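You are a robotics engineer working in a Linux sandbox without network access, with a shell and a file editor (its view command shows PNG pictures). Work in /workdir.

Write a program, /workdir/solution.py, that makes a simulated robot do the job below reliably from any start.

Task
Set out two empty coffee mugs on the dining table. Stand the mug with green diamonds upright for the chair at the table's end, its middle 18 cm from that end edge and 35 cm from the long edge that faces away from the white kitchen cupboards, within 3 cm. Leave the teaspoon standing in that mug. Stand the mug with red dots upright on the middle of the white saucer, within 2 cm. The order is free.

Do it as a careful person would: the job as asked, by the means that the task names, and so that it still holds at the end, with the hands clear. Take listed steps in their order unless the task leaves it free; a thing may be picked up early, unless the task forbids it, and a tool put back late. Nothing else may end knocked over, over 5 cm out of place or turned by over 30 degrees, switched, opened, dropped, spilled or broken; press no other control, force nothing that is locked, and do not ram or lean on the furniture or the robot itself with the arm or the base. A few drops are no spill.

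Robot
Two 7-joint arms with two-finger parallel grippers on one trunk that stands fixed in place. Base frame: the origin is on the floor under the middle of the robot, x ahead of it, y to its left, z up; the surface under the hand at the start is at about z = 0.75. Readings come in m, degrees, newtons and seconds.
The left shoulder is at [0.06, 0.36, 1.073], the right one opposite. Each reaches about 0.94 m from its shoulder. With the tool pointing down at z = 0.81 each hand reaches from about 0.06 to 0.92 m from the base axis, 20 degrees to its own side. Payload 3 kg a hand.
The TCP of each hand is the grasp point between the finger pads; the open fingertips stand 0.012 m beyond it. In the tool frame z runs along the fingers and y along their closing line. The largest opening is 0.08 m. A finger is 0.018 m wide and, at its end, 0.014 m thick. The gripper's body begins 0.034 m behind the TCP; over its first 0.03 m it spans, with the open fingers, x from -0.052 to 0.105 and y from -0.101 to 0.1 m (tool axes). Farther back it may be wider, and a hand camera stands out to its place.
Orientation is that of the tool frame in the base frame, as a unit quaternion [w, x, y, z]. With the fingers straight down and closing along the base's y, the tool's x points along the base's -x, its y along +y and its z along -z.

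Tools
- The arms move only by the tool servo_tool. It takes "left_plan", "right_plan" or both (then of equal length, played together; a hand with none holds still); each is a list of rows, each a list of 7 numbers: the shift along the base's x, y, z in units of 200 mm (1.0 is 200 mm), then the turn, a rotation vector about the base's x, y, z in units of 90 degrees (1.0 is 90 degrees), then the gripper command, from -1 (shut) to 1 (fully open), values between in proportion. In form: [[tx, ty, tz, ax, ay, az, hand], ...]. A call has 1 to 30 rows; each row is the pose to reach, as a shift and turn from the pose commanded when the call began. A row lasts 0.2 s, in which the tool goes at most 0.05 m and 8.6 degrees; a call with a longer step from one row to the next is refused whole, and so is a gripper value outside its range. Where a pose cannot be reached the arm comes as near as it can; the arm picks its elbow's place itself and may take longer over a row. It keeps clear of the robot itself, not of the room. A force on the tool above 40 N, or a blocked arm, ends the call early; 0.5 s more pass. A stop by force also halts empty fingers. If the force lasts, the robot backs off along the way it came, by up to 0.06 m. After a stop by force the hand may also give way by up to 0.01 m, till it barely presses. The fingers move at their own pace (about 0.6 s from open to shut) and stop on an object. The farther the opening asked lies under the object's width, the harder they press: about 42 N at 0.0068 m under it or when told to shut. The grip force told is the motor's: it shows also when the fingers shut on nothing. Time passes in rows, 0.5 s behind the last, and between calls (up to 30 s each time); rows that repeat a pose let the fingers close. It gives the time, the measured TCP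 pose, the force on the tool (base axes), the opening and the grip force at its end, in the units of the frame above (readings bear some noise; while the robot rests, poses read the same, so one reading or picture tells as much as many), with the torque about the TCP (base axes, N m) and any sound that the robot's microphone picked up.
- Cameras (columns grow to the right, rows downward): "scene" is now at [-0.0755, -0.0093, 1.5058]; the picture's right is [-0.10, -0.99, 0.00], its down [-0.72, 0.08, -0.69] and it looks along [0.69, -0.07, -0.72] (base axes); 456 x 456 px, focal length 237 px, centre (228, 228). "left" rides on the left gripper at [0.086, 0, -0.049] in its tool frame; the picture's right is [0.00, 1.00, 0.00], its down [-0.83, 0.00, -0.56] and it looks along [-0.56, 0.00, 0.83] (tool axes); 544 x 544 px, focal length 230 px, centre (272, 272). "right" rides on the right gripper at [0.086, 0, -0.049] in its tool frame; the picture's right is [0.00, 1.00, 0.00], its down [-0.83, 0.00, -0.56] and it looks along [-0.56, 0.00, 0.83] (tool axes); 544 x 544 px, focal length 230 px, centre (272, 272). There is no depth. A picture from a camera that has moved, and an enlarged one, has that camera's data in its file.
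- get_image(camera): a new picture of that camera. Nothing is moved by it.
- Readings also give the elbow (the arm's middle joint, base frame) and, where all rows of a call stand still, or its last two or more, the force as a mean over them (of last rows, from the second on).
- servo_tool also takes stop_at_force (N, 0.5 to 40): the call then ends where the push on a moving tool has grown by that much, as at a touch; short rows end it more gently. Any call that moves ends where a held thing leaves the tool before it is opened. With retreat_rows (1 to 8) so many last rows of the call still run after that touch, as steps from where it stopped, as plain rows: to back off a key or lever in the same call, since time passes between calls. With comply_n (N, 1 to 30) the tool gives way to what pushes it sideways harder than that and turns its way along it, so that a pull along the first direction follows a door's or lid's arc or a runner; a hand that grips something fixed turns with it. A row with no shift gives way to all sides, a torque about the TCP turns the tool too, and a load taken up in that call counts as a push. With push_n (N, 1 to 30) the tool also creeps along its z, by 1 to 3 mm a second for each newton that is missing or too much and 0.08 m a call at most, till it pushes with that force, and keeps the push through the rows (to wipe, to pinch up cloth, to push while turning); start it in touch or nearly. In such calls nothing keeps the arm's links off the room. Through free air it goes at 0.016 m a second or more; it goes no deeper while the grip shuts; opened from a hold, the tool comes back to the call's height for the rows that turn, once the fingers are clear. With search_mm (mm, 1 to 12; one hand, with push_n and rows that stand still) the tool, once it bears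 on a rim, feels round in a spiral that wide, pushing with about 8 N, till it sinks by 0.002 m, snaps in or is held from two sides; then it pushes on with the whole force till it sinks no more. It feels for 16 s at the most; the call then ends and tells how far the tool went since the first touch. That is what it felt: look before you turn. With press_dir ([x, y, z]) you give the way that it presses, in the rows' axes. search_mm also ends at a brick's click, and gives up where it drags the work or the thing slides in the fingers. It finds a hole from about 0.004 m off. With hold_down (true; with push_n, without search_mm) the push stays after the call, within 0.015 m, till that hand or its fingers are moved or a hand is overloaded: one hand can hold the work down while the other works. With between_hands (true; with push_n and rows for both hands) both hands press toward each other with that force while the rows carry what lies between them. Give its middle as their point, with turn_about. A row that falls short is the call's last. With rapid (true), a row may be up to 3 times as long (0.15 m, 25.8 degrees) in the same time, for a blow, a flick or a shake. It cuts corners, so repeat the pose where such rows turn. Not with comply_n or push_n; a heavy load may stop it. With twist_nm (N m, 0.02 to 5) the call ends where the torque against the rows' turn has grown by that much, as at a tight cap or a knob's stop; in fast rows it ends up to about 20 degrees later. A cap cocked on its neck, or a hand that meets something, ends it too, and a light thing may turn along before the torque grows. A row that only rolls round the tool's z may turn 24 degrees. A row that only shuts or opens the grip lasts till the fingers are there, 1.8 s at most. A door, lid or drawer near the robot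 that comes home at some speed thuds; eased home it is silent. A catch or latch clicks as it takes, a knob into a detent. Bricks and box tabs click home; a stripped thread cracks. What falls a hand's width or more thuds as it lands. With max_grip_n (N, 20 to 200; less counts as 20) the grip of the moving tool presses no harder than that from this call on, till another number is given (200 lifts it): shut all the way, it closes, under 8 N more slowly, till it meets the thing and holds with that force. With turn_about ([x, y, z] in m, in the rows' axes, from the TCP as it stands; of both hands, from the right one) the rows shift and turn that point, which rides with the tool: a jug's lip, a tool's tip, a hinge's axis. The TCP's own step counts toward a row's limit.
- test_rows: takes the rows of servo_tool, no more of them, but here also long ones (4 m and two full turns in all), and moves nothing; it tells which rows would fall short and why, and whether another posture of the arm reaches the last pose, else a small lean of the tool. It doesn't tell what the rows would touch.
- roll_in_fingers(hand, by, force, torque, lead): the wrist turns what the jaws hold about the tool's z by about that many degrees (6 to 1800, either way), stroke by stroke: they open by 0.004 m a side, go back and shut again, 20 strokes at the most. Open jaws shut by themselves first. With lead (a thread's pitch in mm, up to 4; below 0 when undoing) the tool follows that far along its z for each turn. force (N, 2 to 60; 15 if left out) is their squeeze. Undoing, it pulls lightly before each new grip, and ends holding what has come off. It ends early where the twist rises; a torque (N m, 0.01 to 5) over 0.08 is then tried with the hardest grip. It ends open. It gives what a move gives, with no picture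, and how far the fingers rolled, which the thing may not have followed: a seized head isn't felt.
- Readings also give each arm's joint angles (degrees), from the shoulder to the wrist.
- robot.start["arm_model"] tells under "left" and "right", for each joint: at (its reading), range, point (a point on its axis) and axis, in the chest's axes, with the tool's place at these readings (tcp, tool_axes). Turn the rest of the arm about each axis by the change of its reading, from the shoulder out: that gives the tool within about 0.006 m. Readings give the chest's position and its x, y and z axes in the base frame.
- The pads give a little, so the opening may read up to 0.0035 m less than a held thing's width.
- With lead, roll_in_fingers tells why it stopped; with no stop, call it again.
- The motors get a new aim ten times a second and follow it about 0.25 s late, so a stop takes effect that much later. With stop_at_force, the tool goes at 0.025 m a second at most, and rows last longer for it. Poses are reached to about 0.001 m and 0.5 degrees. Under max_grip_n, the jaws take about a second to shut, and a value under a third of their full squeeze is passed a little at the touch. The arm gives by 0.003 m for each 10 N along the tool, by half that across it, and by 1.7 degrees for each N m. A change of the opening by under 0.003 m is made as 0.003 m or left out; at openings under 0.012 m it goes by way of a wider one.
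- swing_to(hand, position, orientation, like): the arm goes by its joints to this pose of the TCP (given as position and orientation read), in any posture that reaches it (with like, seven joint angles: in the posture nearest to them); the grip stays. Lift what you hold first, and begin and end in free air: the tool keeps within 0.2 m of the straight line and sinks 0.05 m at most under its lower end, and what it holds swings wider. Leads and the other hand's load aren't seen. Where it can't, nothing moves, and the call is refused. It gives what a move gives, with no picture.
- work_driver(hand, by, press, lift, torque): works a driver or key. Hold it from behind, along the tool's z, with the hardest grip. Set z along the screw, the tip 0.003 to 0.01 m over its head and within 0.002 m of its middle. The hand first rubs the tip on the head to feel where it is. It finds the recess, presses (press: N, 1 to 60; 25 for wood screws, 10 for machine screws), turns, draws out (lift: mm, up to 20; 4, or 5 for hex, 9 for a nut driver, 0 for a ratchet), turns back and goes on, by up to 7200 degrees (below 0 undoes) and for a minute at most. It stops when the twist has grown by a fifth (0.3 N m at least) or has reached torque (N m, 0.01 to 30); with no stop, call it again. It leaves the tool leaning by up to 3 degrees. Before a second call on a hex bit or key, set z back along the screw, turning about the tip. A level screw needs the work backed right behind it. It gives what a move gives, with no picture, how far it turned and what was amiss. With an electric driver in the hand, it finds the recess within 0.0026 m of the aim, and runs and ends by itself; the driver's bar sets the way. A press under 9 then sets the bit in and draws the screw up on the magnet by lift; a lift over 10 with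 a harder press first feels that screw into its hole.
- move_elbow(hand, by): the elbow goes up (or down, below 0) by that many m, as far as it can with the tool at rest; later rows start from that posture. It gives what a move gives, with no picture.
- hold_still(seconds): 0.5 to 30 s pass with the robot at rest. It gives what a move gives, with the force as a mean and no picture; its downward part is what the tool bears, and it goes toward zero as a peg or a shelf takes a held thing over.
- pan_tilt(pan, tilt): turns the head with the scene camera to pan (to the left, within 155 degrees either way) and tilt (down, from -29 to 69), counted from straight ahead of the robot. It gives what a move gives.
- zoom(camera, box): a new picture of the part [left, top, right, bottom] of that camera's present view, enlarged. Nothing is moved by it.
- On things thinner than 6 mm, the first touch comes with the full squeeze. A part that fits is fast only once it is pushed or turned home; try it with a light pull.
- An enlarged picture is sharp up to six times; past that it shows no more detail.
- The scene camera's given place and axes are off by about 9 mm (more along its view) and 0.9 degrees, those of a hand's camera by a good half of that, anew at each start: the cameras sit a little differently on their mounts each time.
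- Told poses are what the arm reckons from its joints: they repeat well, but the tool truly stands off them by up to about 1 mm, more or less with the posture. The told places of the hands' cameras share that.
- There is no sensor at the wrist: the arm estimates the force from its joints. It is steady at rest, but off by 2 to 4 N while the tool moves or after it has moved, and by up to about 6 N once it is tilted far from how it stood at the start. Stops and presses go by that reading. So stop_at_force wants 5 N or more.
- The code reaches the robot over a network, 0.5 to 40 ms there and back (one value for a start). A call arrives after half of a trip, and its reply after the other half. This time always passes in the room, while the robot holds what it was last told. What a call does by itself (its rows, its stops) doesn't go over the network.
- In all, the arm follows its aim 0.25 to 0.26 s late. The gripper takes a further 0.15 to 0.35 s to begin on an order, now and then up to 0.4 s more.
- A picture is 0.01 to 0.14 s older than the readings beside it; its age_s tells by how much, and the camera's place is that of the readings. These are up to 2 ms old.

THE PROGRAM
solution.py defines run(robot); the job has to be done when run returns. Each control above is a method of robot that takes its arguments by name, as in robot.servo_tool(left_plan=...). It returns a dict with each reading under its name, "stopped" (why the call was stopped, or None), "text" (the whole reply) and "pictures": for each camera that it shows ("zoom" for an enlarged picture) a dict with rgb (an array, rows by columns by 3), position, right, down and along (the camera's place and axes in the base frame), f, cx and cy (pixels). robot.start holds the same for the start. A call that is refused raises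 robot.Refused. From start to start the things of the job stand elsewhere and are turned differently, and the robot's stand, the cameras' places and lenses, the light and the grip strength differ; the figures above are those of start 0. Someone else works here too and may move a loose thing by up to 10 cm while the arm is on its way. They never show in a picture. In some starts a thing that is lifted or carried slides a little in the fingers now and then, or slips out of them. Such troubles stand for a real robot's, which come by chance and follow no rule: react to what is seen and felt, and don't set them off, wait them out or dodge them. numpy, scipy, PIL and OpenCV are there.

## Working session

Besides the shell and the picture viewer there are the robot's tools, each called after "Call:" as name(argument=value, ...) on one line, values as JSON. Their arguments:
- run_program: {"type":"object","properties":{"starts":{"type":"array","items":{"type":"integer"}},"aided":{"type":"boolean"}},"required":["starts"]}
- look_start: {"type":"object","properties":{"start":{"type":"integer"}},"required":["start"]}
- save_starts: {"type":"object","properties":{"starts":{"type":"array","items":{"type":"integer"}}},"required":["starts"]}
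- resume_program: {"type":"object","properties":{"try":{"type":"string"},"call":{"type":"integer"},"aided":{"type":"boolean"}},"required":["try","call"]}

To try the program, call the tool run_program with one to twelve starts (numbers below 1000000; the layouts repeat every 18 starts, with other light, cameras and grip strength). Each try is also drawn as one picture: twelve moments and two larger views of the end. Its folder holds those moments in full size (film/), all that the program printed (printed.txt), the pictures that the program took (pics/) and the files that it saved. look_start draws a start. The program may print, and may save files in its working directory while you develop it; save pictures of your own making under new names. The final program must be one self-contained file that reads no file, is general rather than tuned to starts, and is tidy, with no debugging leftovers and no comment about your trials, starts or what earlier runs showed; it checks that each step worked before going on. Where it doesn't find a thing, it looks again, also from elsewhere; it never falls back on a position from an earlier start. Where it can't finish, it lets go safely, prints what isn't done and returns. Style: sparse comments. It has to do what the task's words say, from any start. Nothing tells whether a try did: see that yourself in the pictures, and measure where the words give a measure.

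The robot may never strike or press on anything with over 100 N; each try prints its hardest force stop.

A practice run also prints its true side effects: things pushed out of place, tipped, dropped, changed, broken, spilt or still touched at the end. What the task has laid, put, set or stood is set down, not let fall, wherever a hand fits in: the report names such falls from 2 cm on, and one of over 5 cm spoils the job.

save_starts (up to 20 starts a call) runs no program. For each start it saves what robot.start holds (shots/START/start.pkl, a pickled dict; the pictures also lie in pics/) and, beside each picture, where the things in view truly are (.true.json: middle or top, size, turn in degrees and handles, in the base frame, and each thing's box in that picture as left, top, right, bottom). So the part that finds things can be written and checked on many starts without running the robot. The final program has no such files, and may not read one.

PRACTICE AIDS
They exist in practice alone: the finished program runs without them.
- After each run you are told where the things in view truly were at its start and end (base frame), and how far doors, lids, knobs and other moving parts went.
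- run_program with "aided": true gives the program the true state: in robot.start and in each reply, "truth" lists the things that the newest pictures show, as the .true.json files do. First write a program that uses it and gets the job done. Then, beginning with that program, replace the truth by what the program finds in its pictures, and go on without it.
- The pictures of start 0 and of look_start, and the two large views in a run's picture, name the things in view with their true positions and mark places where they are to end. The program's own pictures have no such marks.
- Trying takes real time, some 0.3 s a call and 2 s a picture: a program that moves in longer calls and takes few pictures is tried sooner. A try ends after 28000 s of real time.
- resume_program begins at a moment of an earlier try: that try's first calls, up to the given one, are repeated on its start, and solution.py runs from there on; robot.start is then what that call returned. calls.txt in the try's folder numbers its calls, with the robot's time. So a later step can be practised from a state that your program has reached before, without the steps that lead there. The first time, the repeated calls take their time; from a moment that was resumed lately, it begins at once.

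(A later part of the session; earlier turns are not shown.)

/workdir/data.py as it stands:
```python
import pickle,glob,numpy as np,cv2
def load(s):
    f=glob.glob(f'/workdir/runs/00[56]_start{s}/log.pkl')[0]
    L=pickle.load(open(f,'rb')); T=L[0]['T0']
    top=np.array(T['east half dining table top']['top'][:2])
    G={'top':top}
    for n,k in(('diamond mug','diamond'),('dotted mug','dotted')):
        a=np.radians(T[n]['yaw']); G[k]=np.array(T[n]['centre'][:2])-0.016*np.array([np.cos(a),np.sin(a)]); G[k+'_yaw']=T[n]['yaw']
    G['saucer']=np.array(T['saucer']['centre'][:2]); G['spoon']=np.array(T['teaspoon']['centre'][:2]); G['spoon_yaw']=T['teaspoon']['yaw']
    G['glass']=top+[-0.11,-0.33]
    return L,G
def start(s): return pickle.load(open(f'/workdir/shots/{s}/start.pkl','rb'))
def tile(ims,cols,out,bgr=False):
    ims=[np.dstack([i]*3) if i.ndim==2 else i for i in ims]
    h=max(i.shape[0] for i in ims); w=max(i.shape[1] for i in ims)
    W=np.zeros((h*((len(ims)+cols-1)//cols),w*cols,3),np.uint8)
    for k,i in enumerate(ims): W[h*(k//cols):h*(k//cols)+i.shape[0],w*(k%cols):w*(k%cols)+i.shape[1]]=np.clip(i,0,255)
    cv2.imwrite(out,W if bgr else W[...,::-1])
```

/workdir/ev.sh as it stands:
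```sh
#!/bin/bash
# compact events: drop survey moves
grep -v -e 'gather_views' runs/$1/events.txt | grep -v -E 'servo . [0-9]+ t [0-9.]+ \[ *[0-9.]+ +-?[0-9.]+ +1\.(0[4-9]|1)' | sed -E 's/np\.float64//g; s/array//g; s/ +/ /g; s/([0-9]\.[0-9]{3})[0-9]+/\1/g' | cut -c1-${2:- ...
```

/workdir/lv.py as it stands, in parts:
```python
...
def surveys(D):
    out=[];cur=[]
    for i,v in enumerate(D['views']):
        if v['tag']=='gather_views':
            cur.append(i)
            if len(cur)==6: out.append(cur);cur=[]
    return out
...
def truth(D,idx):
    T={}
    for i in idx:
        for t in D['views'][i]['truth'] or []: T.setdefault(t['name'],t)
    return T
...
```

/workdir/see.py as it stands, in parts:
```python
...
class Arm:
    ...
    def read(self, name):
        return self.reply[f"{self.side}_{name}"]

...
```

Call:
run_program(starts=[18,27,31,36,39,45,49,58,63,72,17,81], aided=true)

```text
start 18: the program ran to its end; ended at 360 s after 194 calls; force stops 0; side effects: none; picture: runs/015_start18/film.png
truly, at the start (base frame, m): diamond mug middle [0.584, -0.192, 0.794], turned 0.0 degrees; east half dining table top top [0.96, 0.35, 0.75], turned -90.0 degrees; teaspoon middle [0.753, -0.03, 0.757], turned -77.0 degrees; dotted mug middle [0.67, 0.207, 0.794], turned 90.0 degrees; saucer middle [0.579, 0.038, 0.761], turned -63.0 degrees; kitchen scale tare button middle [0.814, 0.145, 0.769], slid to -0.0 (shut 0.0, open 0.002)
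truly, at the end (base frame, m): diamond mug middle [0.766, -0.169, 0.794], turned -2.0 degrees; east half dining table top top [0.96, 0.35, 0.75], turned -90.0 degrees; teaspoon middle [0.736, -0.143, 0.823], turned -48.0 degrees; dotted mug middle [0.583, 0.049, 0.802], turned 82.0 degrees; saucer middle [0.579, 0.038, 0.761], turned -63.0 degrees; drinking glass middle [0.75, 0.5, 0.795], turned -90.0 degrees
truly, parts that move: kitchen scale tare button slides from 0 (shut) to 2 (open) mm: -0 at the start, -0 to -0 on the way, -0 at the end; candle lighter igniter slides from 0 (shut) to 3 (open) mm: -0 at the start, -0 to -0 on the way, -0 at the end; candle lighter gas slider slides from 0 (shut) to 12 (open) mm: 0 at the start, 0 to 0 on the way, 0 at the end; soda maker head slides from 0 (shut) to 52 (open) mm: 0.2 at the start, 0.2 to 0.2 on the way, 0.2 at the end; soda maker gas button slides from 0 (shut) to 8 (open) mm: -0 at the start, -0 to -0 on the way, -0 at the end
dotte 0l; diamo 0r; lay_s 23l; lay_s 3l; Looking again: the thing has moved
lay_s 5l; stand 2r; Done.

start 27: the program ran to its end; ended at 230 s after 139 calls; force stops 0; side effects: none; picture: runs/015_start27/film.png
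truly, at the start (base frame, m): diamond mug middle [0.695, -0.079, 0.794], turned 0.0 degrees; east half dining table top top [1.01, 0.35, 0.75], turned -90.0 degrees; teaspoon middle [0.819, 0.002, 0.757], turned 77.0 degrees; dotted mug middle [0.754, 0.323, 0.794], turned 90.0 degrees; saucer middle [0.622, 0.091, 0.761], turned -28.0 degrees
truly, at the end (base frame, m): diamond mug middle [0.806, -0.175, 0.794], turned 10.0 degrees; east half dining table top top [1.01, 0.35, 0.75], turned -90.0 degrees; teaspoon middle [0.815, -0.196, 0.824], turned 143.0 degrees; dotted mug middle [0.624, 0.101, 0.802], turned 82.0 degrees; saucer middle [0.622, 0.091, 0.761], turned -28.0 degrees
truly, parts that move: candle lighter igniter slides from 0 (shut) to 3 (open) mm: -0 at the start, -0 to -0 on the way, -0 at the end; candle lighter gas slider slides from 0 (shut) to 12 (open) mm: 0 at the start, 0 to 0 on the way, 0 at the end; kitchen scale tare button slides from 0 (shut) to 2 (open) mm: -0 at the start, -0 to -0 on the way, -0 at the end; soda maker head slides from 0 (shut) to 52 (open) mm: 0.2 at the start, 0.2 to 0.2 on the way, 0.2 at the end
dotte 0l; diamo 0r; lay_s 17r; stand 1r; Done.

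start 31: the program ran to its end; ended at 275 s after 140 calls; force stops 0; side effects: none; picture: runs/015_start31/film.png
truly, at the start (base frame, m): diamond mug middle [0.574, -0.126, 0.794], turned 0.0 degrees; east half dining table top top [0.91, 0.35, 0.75], turned -90.0 degrees; teaspoon middle [0.7, 0.103, 0.757], turned 87.0 degrees; dotted mug middle [0.631, 0.262, 0.794], turned 90.0 degrees; saucer middle [0.481, 0.064, 0.761], turned -170.0 degrees; kitchen scale tare button middle [0.764, 0.145, 0.769], slid to -0.0 (shut 0.0, open 0.002); drinking glass middle [0.7, 0.5, 0.795], turned -90.0 degrees; kitchen scale middle [0.85, 0.2, 0.759], turned -90.0 degrees; drinking glass middle [0.8, 0.02, 0.795], turned -90.0 degrees; spruce mug middle [0.852, 0.466, 0.794], turned -120.0 degrees
truly, at the end (base frame, m): diamond mug middle [0.711, -0.174, 0.794], turned 1.0 degrees; east half dining table top top [0.91, 0.35, 0.75], turned -90.0 degrees; teaspoon middle [0.725, -0.176, 0.823], turned -172.0 degrees; dotted mug middle [0.484, 0.074, 0.802], turned 83.0 degrees; saucer middle [0.481, 0.064, 0.761], turned -170.0 degrees; drinking glass middle [0.7, 0.5, 0.795], turned -90.0 degrees
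truly, parts that move: kitchen scale tare button slides from 0 (shut) to 2 (open) mm: -0 at the start, -0 to -0 on the way, -0 at the end; soda maker head slides from 0 (shut) to 52 (open) mm: 0.2 at the start, 0.2 to 0.2 on the way, 0.2 at the end; soda maker gas button slides from 0 (shut) to 8 (open) mm: -0 at the start, -0 to -0 on the way, -0 at the end; candle lighter igniter slides from 0 (shut) to 3 (open) mm: -0 at the start, -0 to -0 on the way, -0 at the end; candle lighter gas slider slides from 0 (shut) to 12 (open) mm: 0 at the start, 0 to 0 on the way, 0 at the end
dotte 0l; diamo 0r; lay_s 15l; stand 2l; Done.

start 36: the program ran to its end; ended at 686 s after 385 calls; force stops 0; side effects: none; picture: runs/015_start36/film.png
truly, at the start (base frame, m): diamond mug middle [0.584, -0.192, 0.794], turned 0.0 degrees; east half dining table top top [0.96, 0.35, 0.75], turned -90.0 degrees; teaspoon middle [0.753, -0.03, 0.757], turned -77.0 degrees; dotted mug middle [0.67, 0.207, 0.794], turned 90.0 degrees; saucer middle [0.579, 0.038, 0.761], turned -63.0 degrees; kitchen scale tare button middle [0.814, 0.145, 0.769], slid to -0.0 (shut 0.0, open 0.002)
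truly, at the end (base frame, m): diamond mug middle [0.763, -0.169, 0.794], turned -1.0 degrees; east half dining table top top [0.96, 0.35, 0.75], turned -90.0 degrees; teaspoon middle [0.753, -0.139, 0.823], turned -101.0 degrees; dotted mug middle [0.58, 0.048, 0.802], turned 85.0 degrees; saucer middle [0.579, 0.038, 0.761], turned -63.0 degrees; drinking glass middle [0.75, 0.5, 0.795], turned -90.0 degrees
truly, parts that move: kitchen scale tare button slides from 0 (shut) to 2 (open) mm: -0 at the start, -0 to -0 on the way, -0 at the end; candle lighter igniter slides from 0 (shut) to 3 (open) mm: -0 at the start, -0 to -0 on the way, -0 at the end; candle lighter gas slider slides from 0 (shut) to 12 (open) mm: 0 at the start, 0 to 0 on the way, 0 at the end; soda maker head slides from 0 (shut) to 52 (open) mm: 0.2 at the start, 0.2 to 0.2 on the way, 0.2 at the end; soda maker gas button slides from 0 (shut) to 8 (open) mm: -0 at the start, -0 to -0 on the way, -0 at the end
dotte 0l; diamo 0r; Looking again: the mug is not where it was seen
diamo 0r; lay_s 25l; stand 1r; Looking again: stopped in row 6 (right hand): the held thing left the tool; the commanded pose is now the measured one
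lay_s 1l; stand 1r; Looking again: stopped in row 5 (right hand): the held thing left the tool; the commanded pose is now the measured one
stand 3r; Looking again: the fingers do not hold what they should
lay_s 2l; stand 3r; Looking again: stopped in row 8 (right hand): the held thing left the tool; the commanded pose is now the measured one
lay_s 2l; Looking again: stopped in row 3 (left hand): the held thing left the tool; the commanded pose is now the measured one
lay_s 2r; stand 0r; Done.

start 39: the program ran to its end; ended at 351 s after 192 calls; force stops 0; side effects: none; picture: runs/015_start39/film.png
truly, at the start (base frame, m): diamond mug middle [0.663, -0.161, 0.794], turned 0.0 degrees; east half dining table top top [0.96, 0.3, 0.75], turned -90.0 degrees; teaspoon middle [0.77, -0.077, 0.757], turned 80.0 degrees; dotted mug middle [0.703, 0.086, 0.794], turned 90.0 degrees; saucer middle [0.483, 0.064, 0.761], turned 140.0 degrees; kitchen scale tare button middle [0.814, 0.095, 0.769], slid to -0.0 (shut 0.0, open 0.002); drinking glass middle [0.85, -0.03, 0.795], turned -90.0 degrees
truly, at the end (base frame, m): diamond mug middle [0.767, -0.221, 0.794], turned -4.0 degrees; east half dining table top top [0.96, 0.3, 0.75], turned -90.0 degrees; teaspoon middle [0.758, -0.193, 0.822], turned -94.0 degrees; dotted mug middle [0.489, 0.07, 0.802], turned 82.0 degrees; saucer middle [0.483, 0.064, 0.761], turned 140.0 degrees; drinking glass middle [0.75, 0.45, 0.795], turned -90.0 degrees
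truly, parts that move: kitchen scale tare button slides from 0 (shut) to 2 (open) mm: -0 at the start, -0 to -0 on the way, -0 at the end; candle lighter gas slider slides from 0 (shut) to 12 (open) mm: 0 at the start, 0 to 0 on the way, 0 at the end; soda maker head slides from 0 (shut) to 52 (open) mm: 0.2 at the start, 0.2 to 0.2 on the way, 0.2 at the end; soda maker gas button slides from 0 (shut) to 8 (open) mm: -0 at the start, -0 to -0 on the way, -0 at the end
dotte 0l; diamo 0r; lay_s 10r; Looking again: the spoon is not where it was seen
lay_s 9r; stand 1r; Done.

start 45: the program ran to its end; ended at 215 s after 124 calls; force stops 0; side effects: none; picture: runs/015_start45/film.png
truly, at the start (base frame, m): diamond mug middle [0.695, -0.079, 0.794], turned 0.0 degrees; east half dining table top top [1.01, 0.35, 0.75], turned -90.0 degrees; teaspoon middle [0.819, 0.002, 0.757], turned 77.0 degrees; dotted mug middle [0.754, 0.323, 0.794], turned 90.0 degrees; saucer middle [0.622, 0.091, 0.761], turned -28.0 degrees; kitchen scale tare button middle [0.864, 0.145, 0.769], slid to -0.0 (shut 0.0, open 0.002); drinking glass middle [0.8, 0.5, 0.795], turned -90.0 degrees
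truly, at the end (base frame, m): diamond mug middle [0.814, -0.176, 0.794], turned -1.0 degrees; east half dining table top top [1.01, 0.35, 0.75], turned -90.0 degrees; teaspoon middle [0.819, 0.002, 0.757], turned 77.0 degrees; dotted mug middle [0.619, 0.1, 0.802], turned 91.0 degrees; saucer middle [0.622, 0.091, 0.761], turned -28.0 degrees
truly, parts that move: kitchen scale tare button slides from 0 (shut) to 2 (open) mm: -0 at the start, -0 to -0 on the way, -0 at the end; candle lighter igniter slides from 0 (shut) to 3 (open) mm: -0 at the start, -0 to -0 on the way, -0 at the end; candle lighter gas slider slides from 0 (shut) to 12 (open) mm: 0 at the start, 0 to 0 on the way, 0 at the end; soda maker head slides from 0 (shut) to 52 (open) mm: 0.2 at the start, 0.2 to 0.2 on the way, 0.2 at the end
dotte 0l; Looking again: the mug is not where it was seen
dotte 0l; diamo 0r; Giving up: no free way was found
Not done: the teaspoon in the diamond mug

start 49: the program ran to its end; ended at 446 s after 249 calls; force stops 0; side effects: none; picture: runs/015_start49/film.png
truly, at the start (base frame, m): diamond mug middle [0.574, -0.126, 0.794], turned 0.0 degrees; east half dining table top top [0.91, 0.35, 0.75], turned -90.0 degrees; teaspoon middle [0.7, 0.103, 0.757], turned 87.0 degrees; dotted mug middle [0.631, 0.262, 0.794], turned 90.0 degrees; saucer middle [0.481, 0.064, 0.761], turned -170.0 degrees; cardamom bun middle [0.889, -0.177, 0.775]; drinking glass middle [0.7, 0.5, 0.795], turned -90.0 degrees
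truly, at the end (base frame, m): diamond mug middle [0.716, -0.169, 0.794], turned 10.0 degrees; east half dining table top top [0.91, 0.35, 0.75], turned -90.0 degrees; teaspoon middle [0.702, -0.144, 0.821], turned -81.0 degrees; dotted mug middle [0.485, 0.073, 0.802], turned 82.0 degrees; saucer middle [0.481, 0.064, 0.761], turned -170.0 degrees; drinking glass middle [0.7, 0.5, 0.795], turned -90.0 degrees
truly, parts that move: candle lighter igniter slides from 0 (shut) to 3 (open) mm: -0 at the start, -0 to -0 on the way, -0 at the end; candle lighter gas slider slides from 0 (shut) to 12 (open) mm: 0 at the start, 0 to 0 on the way, 0 at the end; kitchen scale tare button slides from 0 (shut) to 2 (open) mm: -0 at the start, -0 to -0 on the way, -0 at the end; soda maker head slides from 0 (shut) to 52 (open) mm: 0.2 at the start, 0.2 to 0.2 on the way, 0.2 at the end; soda maker gas button slides from 0 (shut) to 8 (open) mm: -0 at the start, -0 to -0 on the way, -0 at the end
dotte 0l; diamo 0r; diamo 0r; lay_s 13l; Looking again: stopped in row 9 (left hand): the held thing left the tool; the commanded pose is now the measured one
lay_s 1l; Looking again: stopped in row 3 (left hand): the held thing left the tool; the commanded pose is now the measured one
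lay_s 1l; stand 0l; Looking again: stopped in row 8 (left hand): the held thing left the tool; the commanded pose is now the measured one
stand 2r; Done.

start 58: the program ran to its end; ended at 628 s after 366 calls; force stops 0; side effects: none; picture: runs/015_start58/film.png
truly, at the start (base frame, m): diamond mug middle [0.544, -0.145, 0.794], turned 0.0 degrees; east half dining table top top [0.96, 0.3, 0.75], turned -90.0 degrees; teaspoon middle [0.745, -0.056, 0.757], turned 96.0 degrees; dotted mug middle [0.738, 0.131, 0.794], turned 90.0 degrees; saucer middle [0.535, 0.027, 0.761], turned 14.0 degrees; kitchen scale tare button middle [0.814, 0.095, 0.769], slid to -0.0 (shut 0.0, open 0.002); drinking glass middle [0.75, 0.45, 0.795], turned -90.0 degrees; kitchen scale middle [0.9, 0.15, 0.759], turned -90.0 degrees; drinking glass middle [0.85, -0.03, 0.795], turned -90.0 degrees
truly, at the end (base frame, m): diamond mug middle [0.758, -0.224, 0.794], turned 10.0 degrees; east half dining table top top [0.96, 0.3, 0.75], turned -90.0 degrees; teaspoon middle [0.745, -0.199, 0.822], turned -85.0 degrees; dotted mug middle [0.54, 0.037, 0.802], turned 82.0 degrees; saucer middle [0.535, 0.027, 0.761], turned 14.0 degrees; drinking glass middle [0.75, 0.45, 0.795], turned -90.0 degrees; candle lighter igniter middle [0.749, 0.622, 0.889], slid to -0.0 (shut 0.0, open 0.003)
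truly, parts that move: kitchen scale tare button slides from 0 (shut) to 2 (open) mm: -0 at the start, -0 to -0 on the way, -0 at the end; candle lighter gas slider slides from 0 (shut) to 12 (open) mm: 0 at the start, 0 to 0 on the way, 0 at the end; candle lighter igniter slides from 0 (shut) to 3 (open) mm: -0 at the start, -0 to -0 on the way, -0 at the end; soda maker head slides from 0 (shut) to 52 (open) mm: 0.2 at the start, 0.2 to 0.2 on the way, 0.2 at the end
dotte 1l; Looking again: the mug is not where it was seen
dotte 0l; diamo 0r; lay_s 9r; stand 1r; Looking again: stopped in row 3 (right hand): the held thing left the tool; the commanded pose is now the measured one
lay_s 0l; Looking again: stopped in row 1 (left hand): the held thing left the tool; the commanded pose is now the measured one
lay_s 0l; lay_s 0l; lay_s 0l; lay_s 0l; lay_s 0l; stand 1r; Done.

start 63: the program ran to its end; ended at 189 s after 103 calls; force stops 0; side effects: none; picture: runs/015_start63/film.png
truly, at the start (base frame, m): diamond mug middle [0.695, -0.079, 0.794], turned 0.0 degrees; east half dining table top top [1.01, 0.35, 0.75], turned -90.0 degrees; teaspoon middle [0.819, 0.002, 0.757], turned 77.0 degrees; dotted mug middle [0.754, 0.323, 0.794], turned 90.0 degrees; saucer middle [0.622, 0.091, 0.761], turned -28.0 degrees; kitchen scale tare button middle [0.864, 0.145, 0.769], slid to -0.0 (shut 0.0, open 0.002); drinking glass middle [0.8, 0.5, 0.795], turned -90.0 degrees
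truly, at the end (base frame, m): diamond mug middle [0.818, -0.169, 0.794], turned 2.0 degrees; east half dining table top top [1.01, 0.35, 0.75], turned -90.0 degrees; teaspoon middle [0.819, 0.002, 0.757], turned 77.0 degrees; dotted mug middle [0.62, 0.102, 0.802], turned 88.0 degrees; saucer middle [0.622, 0.091, 0.761], turned -28.0 degrees
truly, parts that move: kitchen scale tare button slides from 0 (shut) to 2 (open) mm: -0 at the start, -0 to -0 on the way, -0 at the end; candle lighter igniter slides from 0 (shut) to 3 (open) mm: -0 at the start, -0 to -0 on the way, -0 at the end; candle lighter gas slider slides from 0 (shut) to 12 (open) mm: 0 at the start, 0 to 0 on the way, 0 at the end; soda maker head slides from 0 (shut) to 52 (open) mm: 0.2 at the start, 0.2 to 0.2 on the way, 0.2 at the end
dotte 0l; diamo 4r; Giving up: no free way was found
Not done: the teaspoon in the diamond mug

start 72: the program ran to its end; ended at 431 s after 243 calls; force stops 0; side effects: teaspoon on the floor; picture: runs/015_start72/film.png
truly, at the start (base frame, m): diamond mug middle [0.584, -0.192, 0.794], turned 0.0 degrees; east half dining table top top [0.96, 0.35, 0.75], turned -90.0 degrees; teaspoon middle [0.753, -0.03, 0.757], turned -77.0 degrees; dotted mug middle [0.67, 0.207, 0.794], turned 90.0 degrees; saucer middle [0.579, 0.038, 0.761], turned -63.0 degrees; kitchen scale tare button middle [0.814, 0.145, 0.769], slid to -0.0 (shut 0.0, open 0.002); drinking glass middle [0.85, 0.02, 0.795], turned -90.0 degrees
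truly, at the end (base frame, m): diamond mug middle [0.769, -0.173, 0.794], turned 8.0 degrees; east half dining table top top [0.96, 0.35, 0.75], turned -90.0 degrees; teaspoon middle [0.365, -0.34, 0.007], turned 86.0 degrees; dotted mug middle [0.582, 0.048, 0.802], turned 82.0 degrees; saucer middle [0.579, 0.038, 0.761], turned -63.0 degrees
truly, parts that move: kitchen scale tare button slides from 0 (shut) to 2 (open) mm: -0 at the start, -0 to -0 on the way, -0 at the end; soda maker head slides from 0 (shut) to 52 (open) mm: 0.2 at the start, 0.2 to 0.2 on the way, 0.2 at the end; candle lighter igniter slides from 0 (shut) to 3 (open) mm: -0 at the start, -0 to -0 on the way, -0 at the end; candle lighter gas slider slides from 0 (shut) to 12 (open) mm: 0 at the start, 0 to 0 on the way, 0 at the end; soda maker gas button slides from 0 (shut) to 8 (open) mm: -0 at the start, -0 to -0 on the way, -0 at the end
dotte 0l; diamo 0r; diamo 0r; Looking again: the mug is not where it was seen
diamo 0r; lay_s 23l; lay_s 15r; stand 3r; Looking again: stopped in row 3 (right hand): the held thing left the tool; the commanded pose is now the measured one
Done.

start 17: the program ran to its end; ended at 244 s after 140 calls; force stops 0; side effects: none; picture: runs/015_start17/film.png
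truly, at the start (base frame, m): diamond mug middle [0.606, -0.116, 0.794], turned 0.0 degrees; east half dining table top top [0.96, 0.3, 0.75], turned -90.0 degrees; teaspoon middle [0.686, 0.059, 0.757], turned 50.0 degrees; dotted mug middle [0.695, 0.255, 0.794], turned 90.0 degrees; saucer middle [0.528, 0.177, 0.761], turned -9.0 degrees
truly, at the end (base frame, m): diamond mug middle [0.766, -0.221, 0.794], turned -1.0 degrees; east half dining table top top [0.96, 0.3, 0.75], turned -90.0 degrees; teaspoon middle [0.756, -0.19, 0.824], turned -100.0 degrees; dotted mug middle [0.531, 0.185, 0.802], turned 83.0 degrees; saucer middle [0.528, 0.177, 0.761], turned -9.0 degrees; drinking glass middle [0.75, 0.45, 0.795], turned -90.0 degrees
truly, parts that move: candle lighter igniter slides from 0 (shut) to 3 (open) mm: -0 at the start, -0 to -0 on the way, -0 at the end; candle lighter gas slider slides from 0 (shut) to 12 (open) mm: 0 at the start, 0 to 0 on the way, 0 at the end; kitchen scale tare button slides from 0 (shut) to 2 (open) mm: -0 at the start, -0 to -0 on the way, -0 at the end; soda maker head slides from 0 (shut) to 52 (open) mm: 0.2 at the start, 0.2 to 0.2 on the way, 0.2 at the end; soda maker gas button slides from 0 (shut) to 8 (open) mm: -0 at the start, -0 to -0 on the way, -0 at the end
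dotte 0l; diamo 0r; lay_s 2l; stand 1r; Done.

start 81: the program ran to its end; ended at 326 s after 187 calls; force stops 0; side effects: none; picture: runs/015_start81/film.png
truly, at the start (base frame, m): diamond mug middle [0.695, -0.079, 0.794], turned 0.0 degrees; east half dining table top top [1.01, 0.35, 0.75], turned -90.0 degrees; teaspoon middle [0.819, 0.002, 0.757], turned 77.0 degrees; dotted mug middle [0.754, 0.323, 0.794], turned 90.0 degrees; saucer middle [0.622, 0.091, 0.761], turned -28.0 degrees
truly, at the end (base frame, m): diamond mug middle [0.816, -0.17, 0.794], turned 1.0 degrees; east half dining table top top [1.01, 0.35, 0.75], turned -90.0 degrees; teaspoon middle [0.822, -0.189, 0.823], turned 142.0 degrees; dotted mug middle [0.625, 0.101, 0.802], turned 82.0 degrees; saucer middle [0.622, 0.091, 0.761], turned -28.0 degrees
truly, parts that move: candle lighter igniter slides from 0 (shut) to 3 (open) mm: -0 at the start, -0 to -0 on the way, -0 at the end; candle lighter gas slider slides from 0 (shut) to 12 (open) mm: 0 at the start, 0 to 0 on the way, 0 at the end; kitchen scale tare button slides from 0 (shut) to 2 (open) mm: -0 at the start, -0 to -0 on the way, -0 at the end; soda maker head slides from 0 (shut) to 52 (open) mm: 0.2 at the start, 0.2 to 0.2 on the way, 0.2 at the end
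dotte 0l; diamo 0r; lay_s 37r; Looking again: stopped in row 11 (right hand): the held thing left the tool; the commanded pose is now the measured one
lay_s 1l; Looking again: the spoon is not where it was seen
lay_s 2l; stand 1r; Done.
```

```bash
cd /workdir && for s in 36 49 58 72 81; do echo "== $s"; ./ev.sh 015_start$s 175 | awk '/STEP (lay|stand)/{p=1; print; next} /SURVEY/{if(p)print; p=0} p' | grep -v -e look -e elbow -e find_ -e fit_spoon | grep -B5 -e 'SETBACK.*\(held\|fingers\)' | sed -E 's/ j \[[^]]*\]//; s/stopped in row/row/' | cut -c1-140; done
```

```text
== 36
 servo r 6 t 249.7 [ 0.543 -0.205 0.766 17.38 30.01 0.015] w 0.027 F [0.0, -0.9, 1.3] 
 servo r 1 t 251.0 [ 0.544 -0.205 0.766 16.913 30.011 0.007] w 0.006 F [0.5, -0.8, 1.3] 
 servo r 3 t 252.3 [ 0.544 -0.205 0.779 17.38 30.01 0.015] w 0.006 F [-0.5, -0.6, -1.6] 
 servo r 8 t 253.9 [ 0.544 -0.205 0.894 17.389 29.791 -0.018] w 0.0 F [-1.3, -0.2, -1.7] row 6 (right hand): the held thing left the tool;
 servo r 1 t 255.1 [ 0.544 -0.205 0.894 17.385 29.9 -0.002] w 0.024 F [-0.9, -0.2, -1.5] 
SETBACK row 6 (right hand): the held thing left the tool; the commanded pose is now the measured one
--
 servo r 6 t 348.2 [ 0.541 -0.219 0.766 -41.08 29.955 0.036] w 0.027 F [-0.7, 0.8, 1.2] 
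 servo r 1 t 349.3 [ 0.541 -0.219 0.766 -40.949 29.927 -0.04 ] w 0.006 F [-0.7, 0.7, 1.2] 
 servo r 3 t 350.5 [ 0.541 -0.219 0.78 -41.344 30.197 -0.118] w 0.006 F [-1.8, 0.2, -2.5] 
 servo r 8 t 351.8 [ 0.54 -0.22 0.864 -41.383 30.133 0.024] w 0.0 F [-1.4, 0.9, -2.3] row 5 (right hand): the held thing left the tool; t
 servo r 1 t 353.0 [ 0.54 -0.22 0.864 -41.344 30.197 -0.118] w 0.024 F [-1.6, 0.7, -1.7] 
SETBACK row 5 (right hand): the held thing left the tool; the commanded pose is now the measured one
--
 servo r 6 t 390.2 [ 0.549 -0.241 0.777 -54.888 24.005 -0.112] w 0.027 F [-1.4, 0.1, -0.2] 
 servo r 7 t 392.1 [ 0.549 -0.241 0.765 -54.822 23.951 0.322] w 0.027 F [-0.5, 0.8, 0.4] 
 servo r 1 t 393.3 [ 0.549 -0.241 0.765 -54.822 23.951 0.322] w 0.006 F [-0.5, 0.9, 0.3] 
 servo r 3 t 394.4 [ 0.549 -0.242 0.779 -54.777 24.116 -0.142] w 0.0 F [-2.0, 0.2, -1.2] 
 servo r 1 t 395.6 [ 0.549 -0.242 0.779 -54.877 24.105 -0.163] w 0.024 F [-1.8, 0.2, -0.9] 
SETBACK the fingers do not hold what they should
--
 servo r 1 t 491.8 [ 0.541 -0.178 0.765 -39.795 29.935 0.005] w 0.006 F [-1.9, 1.0, 0.6] 
 servo r 3 t 493.0 [ 0.541 -0.178 0.78 -39.795 29.935 0.005] w 0.006 F [-1.5, 0.0, -2.4] 
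 servo r 8 t 495.1 [ 0.541 -0.179 0.935 -39.768 29.898 -0.099] w 0.006 F [-2.3, 0.2, -3.0] 
 servo r 14 t 497.0 [ 0.594 -0.168 0.942 -2.625 10.207 -0.234] w 0.0 F [-1.9, -1.5, -0.2] row 8 (right hand): the held thing left the tool
 servo r 1 t 498.1 [ 0.594 -0.168 0.942 -2.728 10.318 -0.361] w 0.024 F [-1.9, -1.9, -0.1] 
SETBACK row 8 (right hand): the held thing left the tool; the commanded pose is now the measured one
--
 servo l 6 t 540.0 [ 0.614 -0.177 0.774 -8.832 0.088 -0.352] w 0.027 F [0.9, -1.5, 3.3] 
 servo l 6 t 541.8 [ 0.614 -0.176 0.763 -8.832 -0.211 0.246] w 0.027 F [0.7, 1.0, 1.5] 
 servo l 1 t 543.1 [ 0.615 -0.176 0.763 -9.289 -0.096 0.238] w 0.006 F [0.9, 1.1, 1.4] 
 servo l 3 t 544.3 [ 0.615 -0.176 0.777 -8.832 0.22 -0.132] w 0.0 F [-0.2, -1.4, -1.5] row 3 (left hand): the held thing left the tool; the 
 servo l 1 t 545.5 [ 0.615 -0.176 0.777 -8.833 0.229 -0.018] w 0.027 F [-0.5, -1.4, -1.9] 
SETBACK row 3 (left hand): the held thing left the tool; the commanded pose is now the measured one
== 49
 servo l 3 t 198.8 [ 0.698 0.091 0.779 -61.699 -11.949 -0.083] w 0.002 F [-0.2, -0.9, -1.1] 
 servo l 1 t 199.6 [ 0.698 0.092 0.799 -62.264 -12.209 -0.004] w 0.002 F [-0.2, -0.1, 0.7] 
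 servo l 9 t 201.9 [ 0.632 -0.064 0.798 -10.826 -11.974 0.213] w 0.002 F [-0.3, -0.3, -0.5] 
 servo l 9 t 204.5 [ 0.489 -0.152 0.798 39.97 -11.981 0.039] w 0.0 F [-0.1, -2.5, 1.4] row 9 (left hand): the held thing left the tool; t
 servo l 1 t 205.6 [ 0.489 -0.152 0.798 39.97 -11.981 0.039] w 0.028 F [0.0, -2.6, 1.5] 
SETBACK row 9 (left hand): the held thing left the tool; the commanded pose is now the measured one
--
 servo l 6 t 248.5 [ 0.483 -0.125 0.774 28.962 0.111 0.029] w 0.034 F [-0.1, 0.5, 0.7] 
 servo l 6 t 250.2 [ 0.482 -0.126 0.762 28.711 -0.222 -0.057] w 0.034 F [-0.4, -1.8, 2.3] 
 servo l 1 t 251.3 [ 0.483 -0.126 0.762 28.711 -0.222 -0.057] w 0.005 F [-0.3, -1.8, 2.3] 
 servo l 3 t 252.7 [ 0.482 -0.125 0.777 28.711 -0.222 -0.057] w 0.0 F [-0.8, -2.1, -1.6] row 3 (left hand): the held thing left the tool
 servo l 1 t 253.8 [ 0.482 -0.125 0.777 28.711 -0.222 -0.057] w 0.028 F [-0.6, -2.2, -1.5] 
SETBACK row 3 (left hand): the held thing left the tool; the commanded pose is now the measured one
--
 servo l 6 t 352.1 [ 0.502 -0.141 0.766 39.418 29.9 0.005] w 0.028 F [1.9, 1.5, 2.8] 
 servo l 1 t 353.2 [ 0.502 -0.141 0.766 39.444 30.296 -0.354] w 0.006 F [1.8, 1.4, 3.3] 
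 servo l 3 t 354.3 [ 0.503 -0.141 0.779 39.937 29.953 0.033] w 0.006 F [-0.3, 0.2, 0.1] 
 servo l 8 t 356.2 [ 0.503 -0.141 0.922 39.947 29.849 -0.005] w 0.0 F [0.2, 0.6, 0.8] row 8 (left hand): the held thing left the tool; the 
 servo l 1 t 357.3 [ 0.503 -0.141 0.922 39.947 29.849 -0.005] w 0.024 F [0.2, 0.3, 1.7] 
SETBACK row 8 (left hand): the held thing left the tool; the commanded pose is now the measured one
== 58
 servo r 6 t 231.4 [ 0.535 -0.253 0.766 -60.772 30.202 0.169] w 0.028 F [-1.0, -0.1, -0.3] 
 servo r 1 t 232.5 [ 0.535 -0.253 0.766 -60.739 29.746 -0.111] w 0.006 F [-0.4, -1.2, 0.2] 
 servo r 3 t 233.6 [ 0.535 -0.253 0.78 -60.826 30.387 -0.23 ] w 0.006 F [-0.2, -0.8, -1.4] 
 servo r 8 t 234.6 [ 0.535 -0.252 0.835 -60.909 30.308 0.072] w 0.0 F [-0.2, -0.5, -0.4] row 3 (right hand): the held thing left the tool; 
 servo r 1 t 235.7 [ 0.534 -0.253 0.835 -61.004 30.293 0.046] w 0.024 F [0.1, -2.0, -0.5] 
SETBACK row 3 (right hand): the held thing left the tool; the commanded pose is now the measured one
--
 servo l 6 t 276.8 [ 0.536 -0.243 0.763 -64.424 -0.219 -0.133] w 0.028 F [-0.4, 0.8, -1.1] 
 servo l 1 t 277.9 [ 0.536 -0.243 0.763 -64.424 -0.28 -0.23 ] w 0.006 F [-0.5, 0.8, -1.1] 
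 servo l 3 t 279.1 [ 0.536 -0.243 0.777 -64.424 0.025 0.255] w 0.006 F [0.4, 0.3, -2.6] 
 servo l 1 t 280.0 [ 0.535 -0.243 0.797 -64.424 0.122 0.194] w 0.0 F [0.0, 0.0, -1.8] row 1 (left hand): the held thing left the tool; th
 servo l 1 t 281.1 [ 0.535 -0.243 0.797 -64.424 0.122 0.194] w 0.028 F [0.0, 0.0, -1.7] 
SETBACK row 1 (left hand): the held thing left the tool; the commanded pose is now the measured one
== 72
 servo r 1 t 346.1 [ 0.539 -0.218 0.766 -18.856 23.895 0.13 ] w 0.006 F [-1.4, 0.8, -0.3] 
 servo r 3 t 347.2 [ 0.538 -0.219 0.779 -18.375 24.334 0.041] w 0.006 F [0.4, 1.4, -2.0] 
 servo r 8 t 349.3 [ 0.539 -0.219 0.934 -18.99 23.909 0.217] w 0.006 F [-1.1, -1.7, -2.3] 
 servo r 12 t 350.2 [ 0.562 -0.211 0.937 -5.887 15.767 -0.121] w 0.0 F [0.8, -0.3, -0.5] row 3 (right hand): the held thing left the tool;
 servo r 1 t 351.4 [ 0.562 -0.211 0.937 -5.888 15.654 -0.115] w 0.024 F [1.0, -0.6, -0.7] 
SETBACK row 3 (right hand): the held thing left the tool; the commanded pose is now the measured one
== 81
 servo r 1 t 142.5 [ 0.808 -0.036 0.765 -86.812 15.044 0.012] w 0.001 F [-2.4, -1.0, 0.2] 
 servo r 3 t 143.7 [ 0.809 -0.036 0.778 -86.781 15.131 -0.227] w 0.001 F [-1.8, -0.8, 0.8] 
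 servo r 3 t 145.0 [ 0.811 -0.035 0.835 -86.583 14.789 0.117] w 0.001 F [-2.3, -0.4, 0.2] 
 servo r 11 t 147.7 [ 0.699 -0.123 0.833 -24.08 14.781 -0.099] w 0.0 F [-0.6, 0.0, -0.2] row 11 (right hand): the held thing left the tool;
 servo r 1 t 148.8 [ 0.699 -0.123 0.833 -24.08 14.781 -0.099] w 0.028 F [0.2, -0.5, 0.0] 
SETBACK row 11 (right hand): the held thing left the tool; the commanded pose is now the measured one
```

```bash
cd /workdir && cat > t_slip.py <<'E'
import glob,re,sys
for f in sorted(glob.glob(f'runs/{sys.argv[1]}/events.txt')):
    L=open(f).read().split('\n'); out=[]; i=0
    steps=[k for k,l in enumerate(L) if l.startswith('STEP')]
    for k in steps:
        e=next((j for j in range(k+1,len(L)) if L[j].startswith(('look','STEP')) and 'gather' in L[j]),len(L))
        seg=L[k:e]; name=seg[0].split()[1]
        P=[(list(map(float,re.search(r'\[([^]]*)\]',l).group(1).split())),float(re.search(r' w (\S+)',l).group(1)),l) for l in seg if 'servo' in l]
        H=[p for p in P if 0.0005<p[1]<0.013]
        lost=any('left the tool' in l or 'do not hold' in l for l in seg)
        if not H: continue
        if name.startswith('move'):
            out.append(f"{name[5:8]} {1e3*(H[-1][0][2]-H[0][0][2])-(8 if 'dot' in name else 0):+.0f}"+('LOST' if lost else ''))
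        else: out.append(f"{name[:3]} w{H[0][1]*1e3:.0f}"+('LOST' if lost else ''))
    print(f.split('/')[1],' | '.join(out))
E
python3 t_slip.py '01[0-25]*'; grep -n -i -m6 'grip\|grasp' runs/015_start36/calls.txt | cut -c1-200; sed -n 20,23p runs/015_start36/calls.txt | cut -c1-250
```

```text
010_start5 mug +8 | mug +0 | sta w7
011_start1 mug +17 | mug +0 | lay w6LOST | sta w6
011_start10 mug +8 | mug +1 | lay w2 | lay w2 | sta w6
011_start2 mug +8 | mug -1 | lay w7 | sta w6
011_start4 mug +9 | mug +1 | sta w2 | lay w2 | sta w6
011_start6 mug +8 | mug +1 | lay w6 | sta w7
011_start8 mug +10 | mug +8 | lay w6 | sta w7
012_start0 dot +0 | dia +0 | lay w2 | lay w2 | sta w6
012_start11 dot -1 | dia +0 | lay w2 | sta w6
012_start12 dot +0 | dia +0 | sta w6
012_start13 dot +0 | dia +0 | lay w2 | sta w6
012_start3 dot +0 | dia +0 | lay w6 | sta w6
012_start9 dot +1 | dia +0 | lay w2LOST | lay w2 | sta w6
015_start17 dot +0 | dia +0 | lay w6 | sta w6
015_start18 dot +0 | dia +0 | lay w2 | lay w2 | sta w6
015_start27 dot +0 | dia +19 | lay w6 | sta w6
015_start31 dot -1 | dia +1 | lay w2 | sta w6
015_start36 dot +0 | dia +0 | lay w2 | sta w6LOST | lay w6 | sta w6LOST | sta w6LOST | lay w6 | sta w6LOST | lay w6LOST | lay w6 | sta w6
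015_start39 dot +0 | dia +0 | lay w2 | sta w6
015_start45 dot +1 | dia +1
015_start49 dot +14 | dia +22 | dia +0 | lay w2LOST | lay w6LOST | lay w6 | sta w6LOST | sta w6
015_start58 dot +0 | dia +14 | lay w2 | sta w7LOST | lay w7LOST | lay w2 | lay w2 | lay w2 | lay w2 | lay w6 | sta w7
015_start63 dot +0 | dia +1
015_start72 dot +0 | dia +20 | dia +1 | lay w2 | lay w2 | sta w7LOST
015_start81 dot +0 | dia +0 | lay w2LOST | lay w2 | sta w7
20 34.3 s servo_tool
21 35.6 s servo_tool
22 37.0 s servo_tool
23 37.7 s servo_tool
```

```bash
cd /workdir && ./ev.sh 015_start58 175 | grep -e STEP -e plan_spoon -e find_spoon -e SETB | tail -27 | cut -c1-170; python3 - <<'E'
from lv import *
for r in ('58','36','49','72','18','81'):
    D=L('015_start'+r); print(r,[ (t['centre'][:2],t['yaw'],t['tilt']) for idx in surveys(D)[2:] for t in [truth(D,idx).get('teaspoon')] if t])
E
grep SURVEY runs/015_start72/events.txt | tail -3
```

```text
plan_spoon_aside 0.3 left [ 0.536 -0.241 0.762 -64.5 0. 0. ] [ 0.529 -0.248 0.762 -40. 0. 0. ] Hold(along=-0.012, pitch=0, flip=False, skew=0) lift 0.035 via [ 0.533 -0.2
STEP lay_spoon_aside
SETBACK stopped in row 1 (left hand): the held thing left the tool; the commanded pose is now the measured one
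find_spoon Spoon(xy=([ 0.53 , -0.234]), yaw=(115.5)) 2.6s
plan_spoon_into 7.4 right [ 0.542 -0.258 0.765 -64.5 30. 0. ] [ 0.737 -0.201 0.856 100. -46. 0. ] Hold(along=-0.027, pitch=30, flip=False, skew=0.0) 0.3s
plan_spoon_aside 0.4 left [ 0.535 -0.245 0.762 -48.5 0. 0. ] [ 0.529 -0.248 0.762 -40. 0. 0. ] Hold(along=-0.012, pitch=0, flip=False, skew=16) lift 0.035 via [ 0.532 -0.
STEP lay_spoon_aside
find_spoon Spoon(xy=([ 0.526, -0.23 ]), yaw=(117.0)) 2.7s
plan_spoon_into 7.4 right [ 0.538 -0.254 0.765 -63. 30. 0. ] [ 0.737 -0.201 0.856 100. -46. 0. ] Hold(along=-0.027, pitch=30, flip=False, skew=0.0) 0.3s
plan_spoon_aside 0.4 left [ 0.531 -0.241 0.762 -47. 0. 0. ] [ 0.529 -0.248 0.762 -40. 0. 0. ] Hold(along=-0.012, pitch=0, flip=False, skew=16) lift 0.035 via [ 0.53 -0.24
STEP lay_spoon_aside
find_spoon Spoon(xy=([ 0.527, -0.233]), yaw=(113.25)) 2.6s
plan_spoon_into 7.4 right [ 0.538 -0.258 0.765 -66.75 30. 0. ] [ 0.737 -0.201 0.856 100. -46. 0. ] Hold(along=-0.027, pitch=30, flip=False, skew=0.0) 0.3s
plan_spoon_aside 0.5 left [ 0.532 -0.245 0.762 -50.75 0. 0. ] [ 0.529 -0.248 0.762 -40. 0. 0. ] Hold(along=-0.012, pitch=0, flip=False, skew=16) lift 0.035 via [ 0.53 -0.
STEP lay_spoon_aside
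find_spoon Spoon(xy=([ 0.524, -0.236]), yaw=(112.5)) 2.4s
plan_spoon_into 7.4 right [ 0.534 -0.261 0.765 -67.5 30. 0. ] [ 0.736 -0.201 0.856 100. -46. 0. ] Hold(along=-0.027, pitch=30, flip=False, skew=0.0) 0.3s
plan_spoon_aside 0.4 left [ 0.529 -0.247 0.762 -51.5 0. 0. ] [ 0.529 -0.248 0.762 -40. 0. 0. ] Hold(along=-0.012, pitch=0, flip=False, skew=16) lift 0.035 via [ 0.529 -0.
STEP lay_spoon_aside
find_spoon Spoon(xy=([ 0.526, -0.233]), yaw=(112.5)) 2.4s
plan_spoon_into 7.4 right [ 0.536 -0.258 0.765 -67.5 30. 0. ] [ 0.736 -0.202 0.856 100. -46. 0. ] Hold(along=-0.027, pitch=30, flip=False, skew=0.0) 0.3s
plan_spoon_aside 0.4 left [ 0.53 -0.244 0.762 -51.5 0. 0. ] [ 0.529 -0.248 0.762 -40. 0. 0. ] Hold(along=-0.012, pitch=0, flip=False, skew=16) lift 0.035 via [ 0.53 -0.24
STEP lay_spoon_aside
find_spoon Spoon(xy=([ 0.524, -0.235]), yaw=(135.0)) 2.3s
plan_spoon_into 1.1 right [ 0.543 -0.254 0.765 -45. 30. 0. ] [ 0.746 -0.201 0.856 80. -46. 0. ] Hold(along=-0.027, pitch=30, flip=False, skew=0.0) 0.2s
STEP stand_spoon
find_spoon None 2.5s
58 [([0.745, -0.056], 96.0, 0), ([0.745, -0.056], 96.0, 0), ([0.521, -0.228], 119.0, 13), ([0.53, -0.231], 117.0, 5), ([0.529, -0.233], 115.0, 13), ([0.525, -0.229], 119.0, 18), ([0.526, -0.232], 115.0, 18), ([0.522, -0.235], 112.0, 13), ([0.525, -0.232], 114.0, 18), ([0.523, -0.234], 137.0, 18), ([0.745, -0.199], -85.0, 73)]
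36 [([0.753, -0.03], -77.0, 0), ([0.753, -0.03], -77.0, 0), ([0.518, -0.212], -162.0, 18), ([0.576, -0.196], -170.0, 13), ([0.521, -0.2], 139.0, 13), ([0.534, -0.219], 126.0, 18), ([0.532, -0.224], 129.0, 5), ([0.521, -0.161], 140.0, 5), ([0.602, -0.175], 170.0, 0), ([0.604, -0.175], 171.0, 0), ([0.56, -0.201], -100.0, 0), ([0.753, -0.139], -101.0, 76)]
49 [([0.7, 0.103], 87.0, 0), ([0.7, 0.103], 87.0, 0), ([0.471, -0.127], -165.0, 18), ([0.474, -0.127], -155.0, 0), ([0.482, -0.158], -141.0, 0), ([0.491, -0.145], -144.0, 18), ([0.702, -0.144], -81.0, 73)]
72 [([0.753, -0.03], -77.0, 0), ([0.753, -0.03], -77.0, 0), ([0.753, -0.03], -77.0, 0), ([0.517, -0.173], -162.0, 18), ([0.512, -0.21], 161.0, 18), ([0.365, -0.34], 86.0, 18), ([0.365, -0.34], 86.0, 18), ([0.365, -0.34], 86.0, 18)]
18 [([0.753, -0.03], -77.0, 0), ([0.531, -0.207], -80.0, 13), ([0.531, -0.207], -80.0, 13), ([0.491, -0.237], 78.0, 18), ([0.736, -0.143], -48.0, 75)]
81 [([0.819, 0.002], 77.0, 0), ([0.663, -0.11], 137.0, 176), ([0.688, -0.045], 121.0, 176), ([0.571, -0.078], 119.0, 0), ([0.822, -0.189], 142.0, 76)]
SURVEY 6 ['spoon'] lying 0.4 standing 0.24 err [ 3. -4.] [ 2. -4.]
SURVEY 12 ['spoon'] lying 0.4 standing 0.26 err [ 3. -5.] [ 3. -3.]
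SURVEY 18 [] lying 0.4 standing 0.4 err [ 3. -4.] [ 3. -3.]
```

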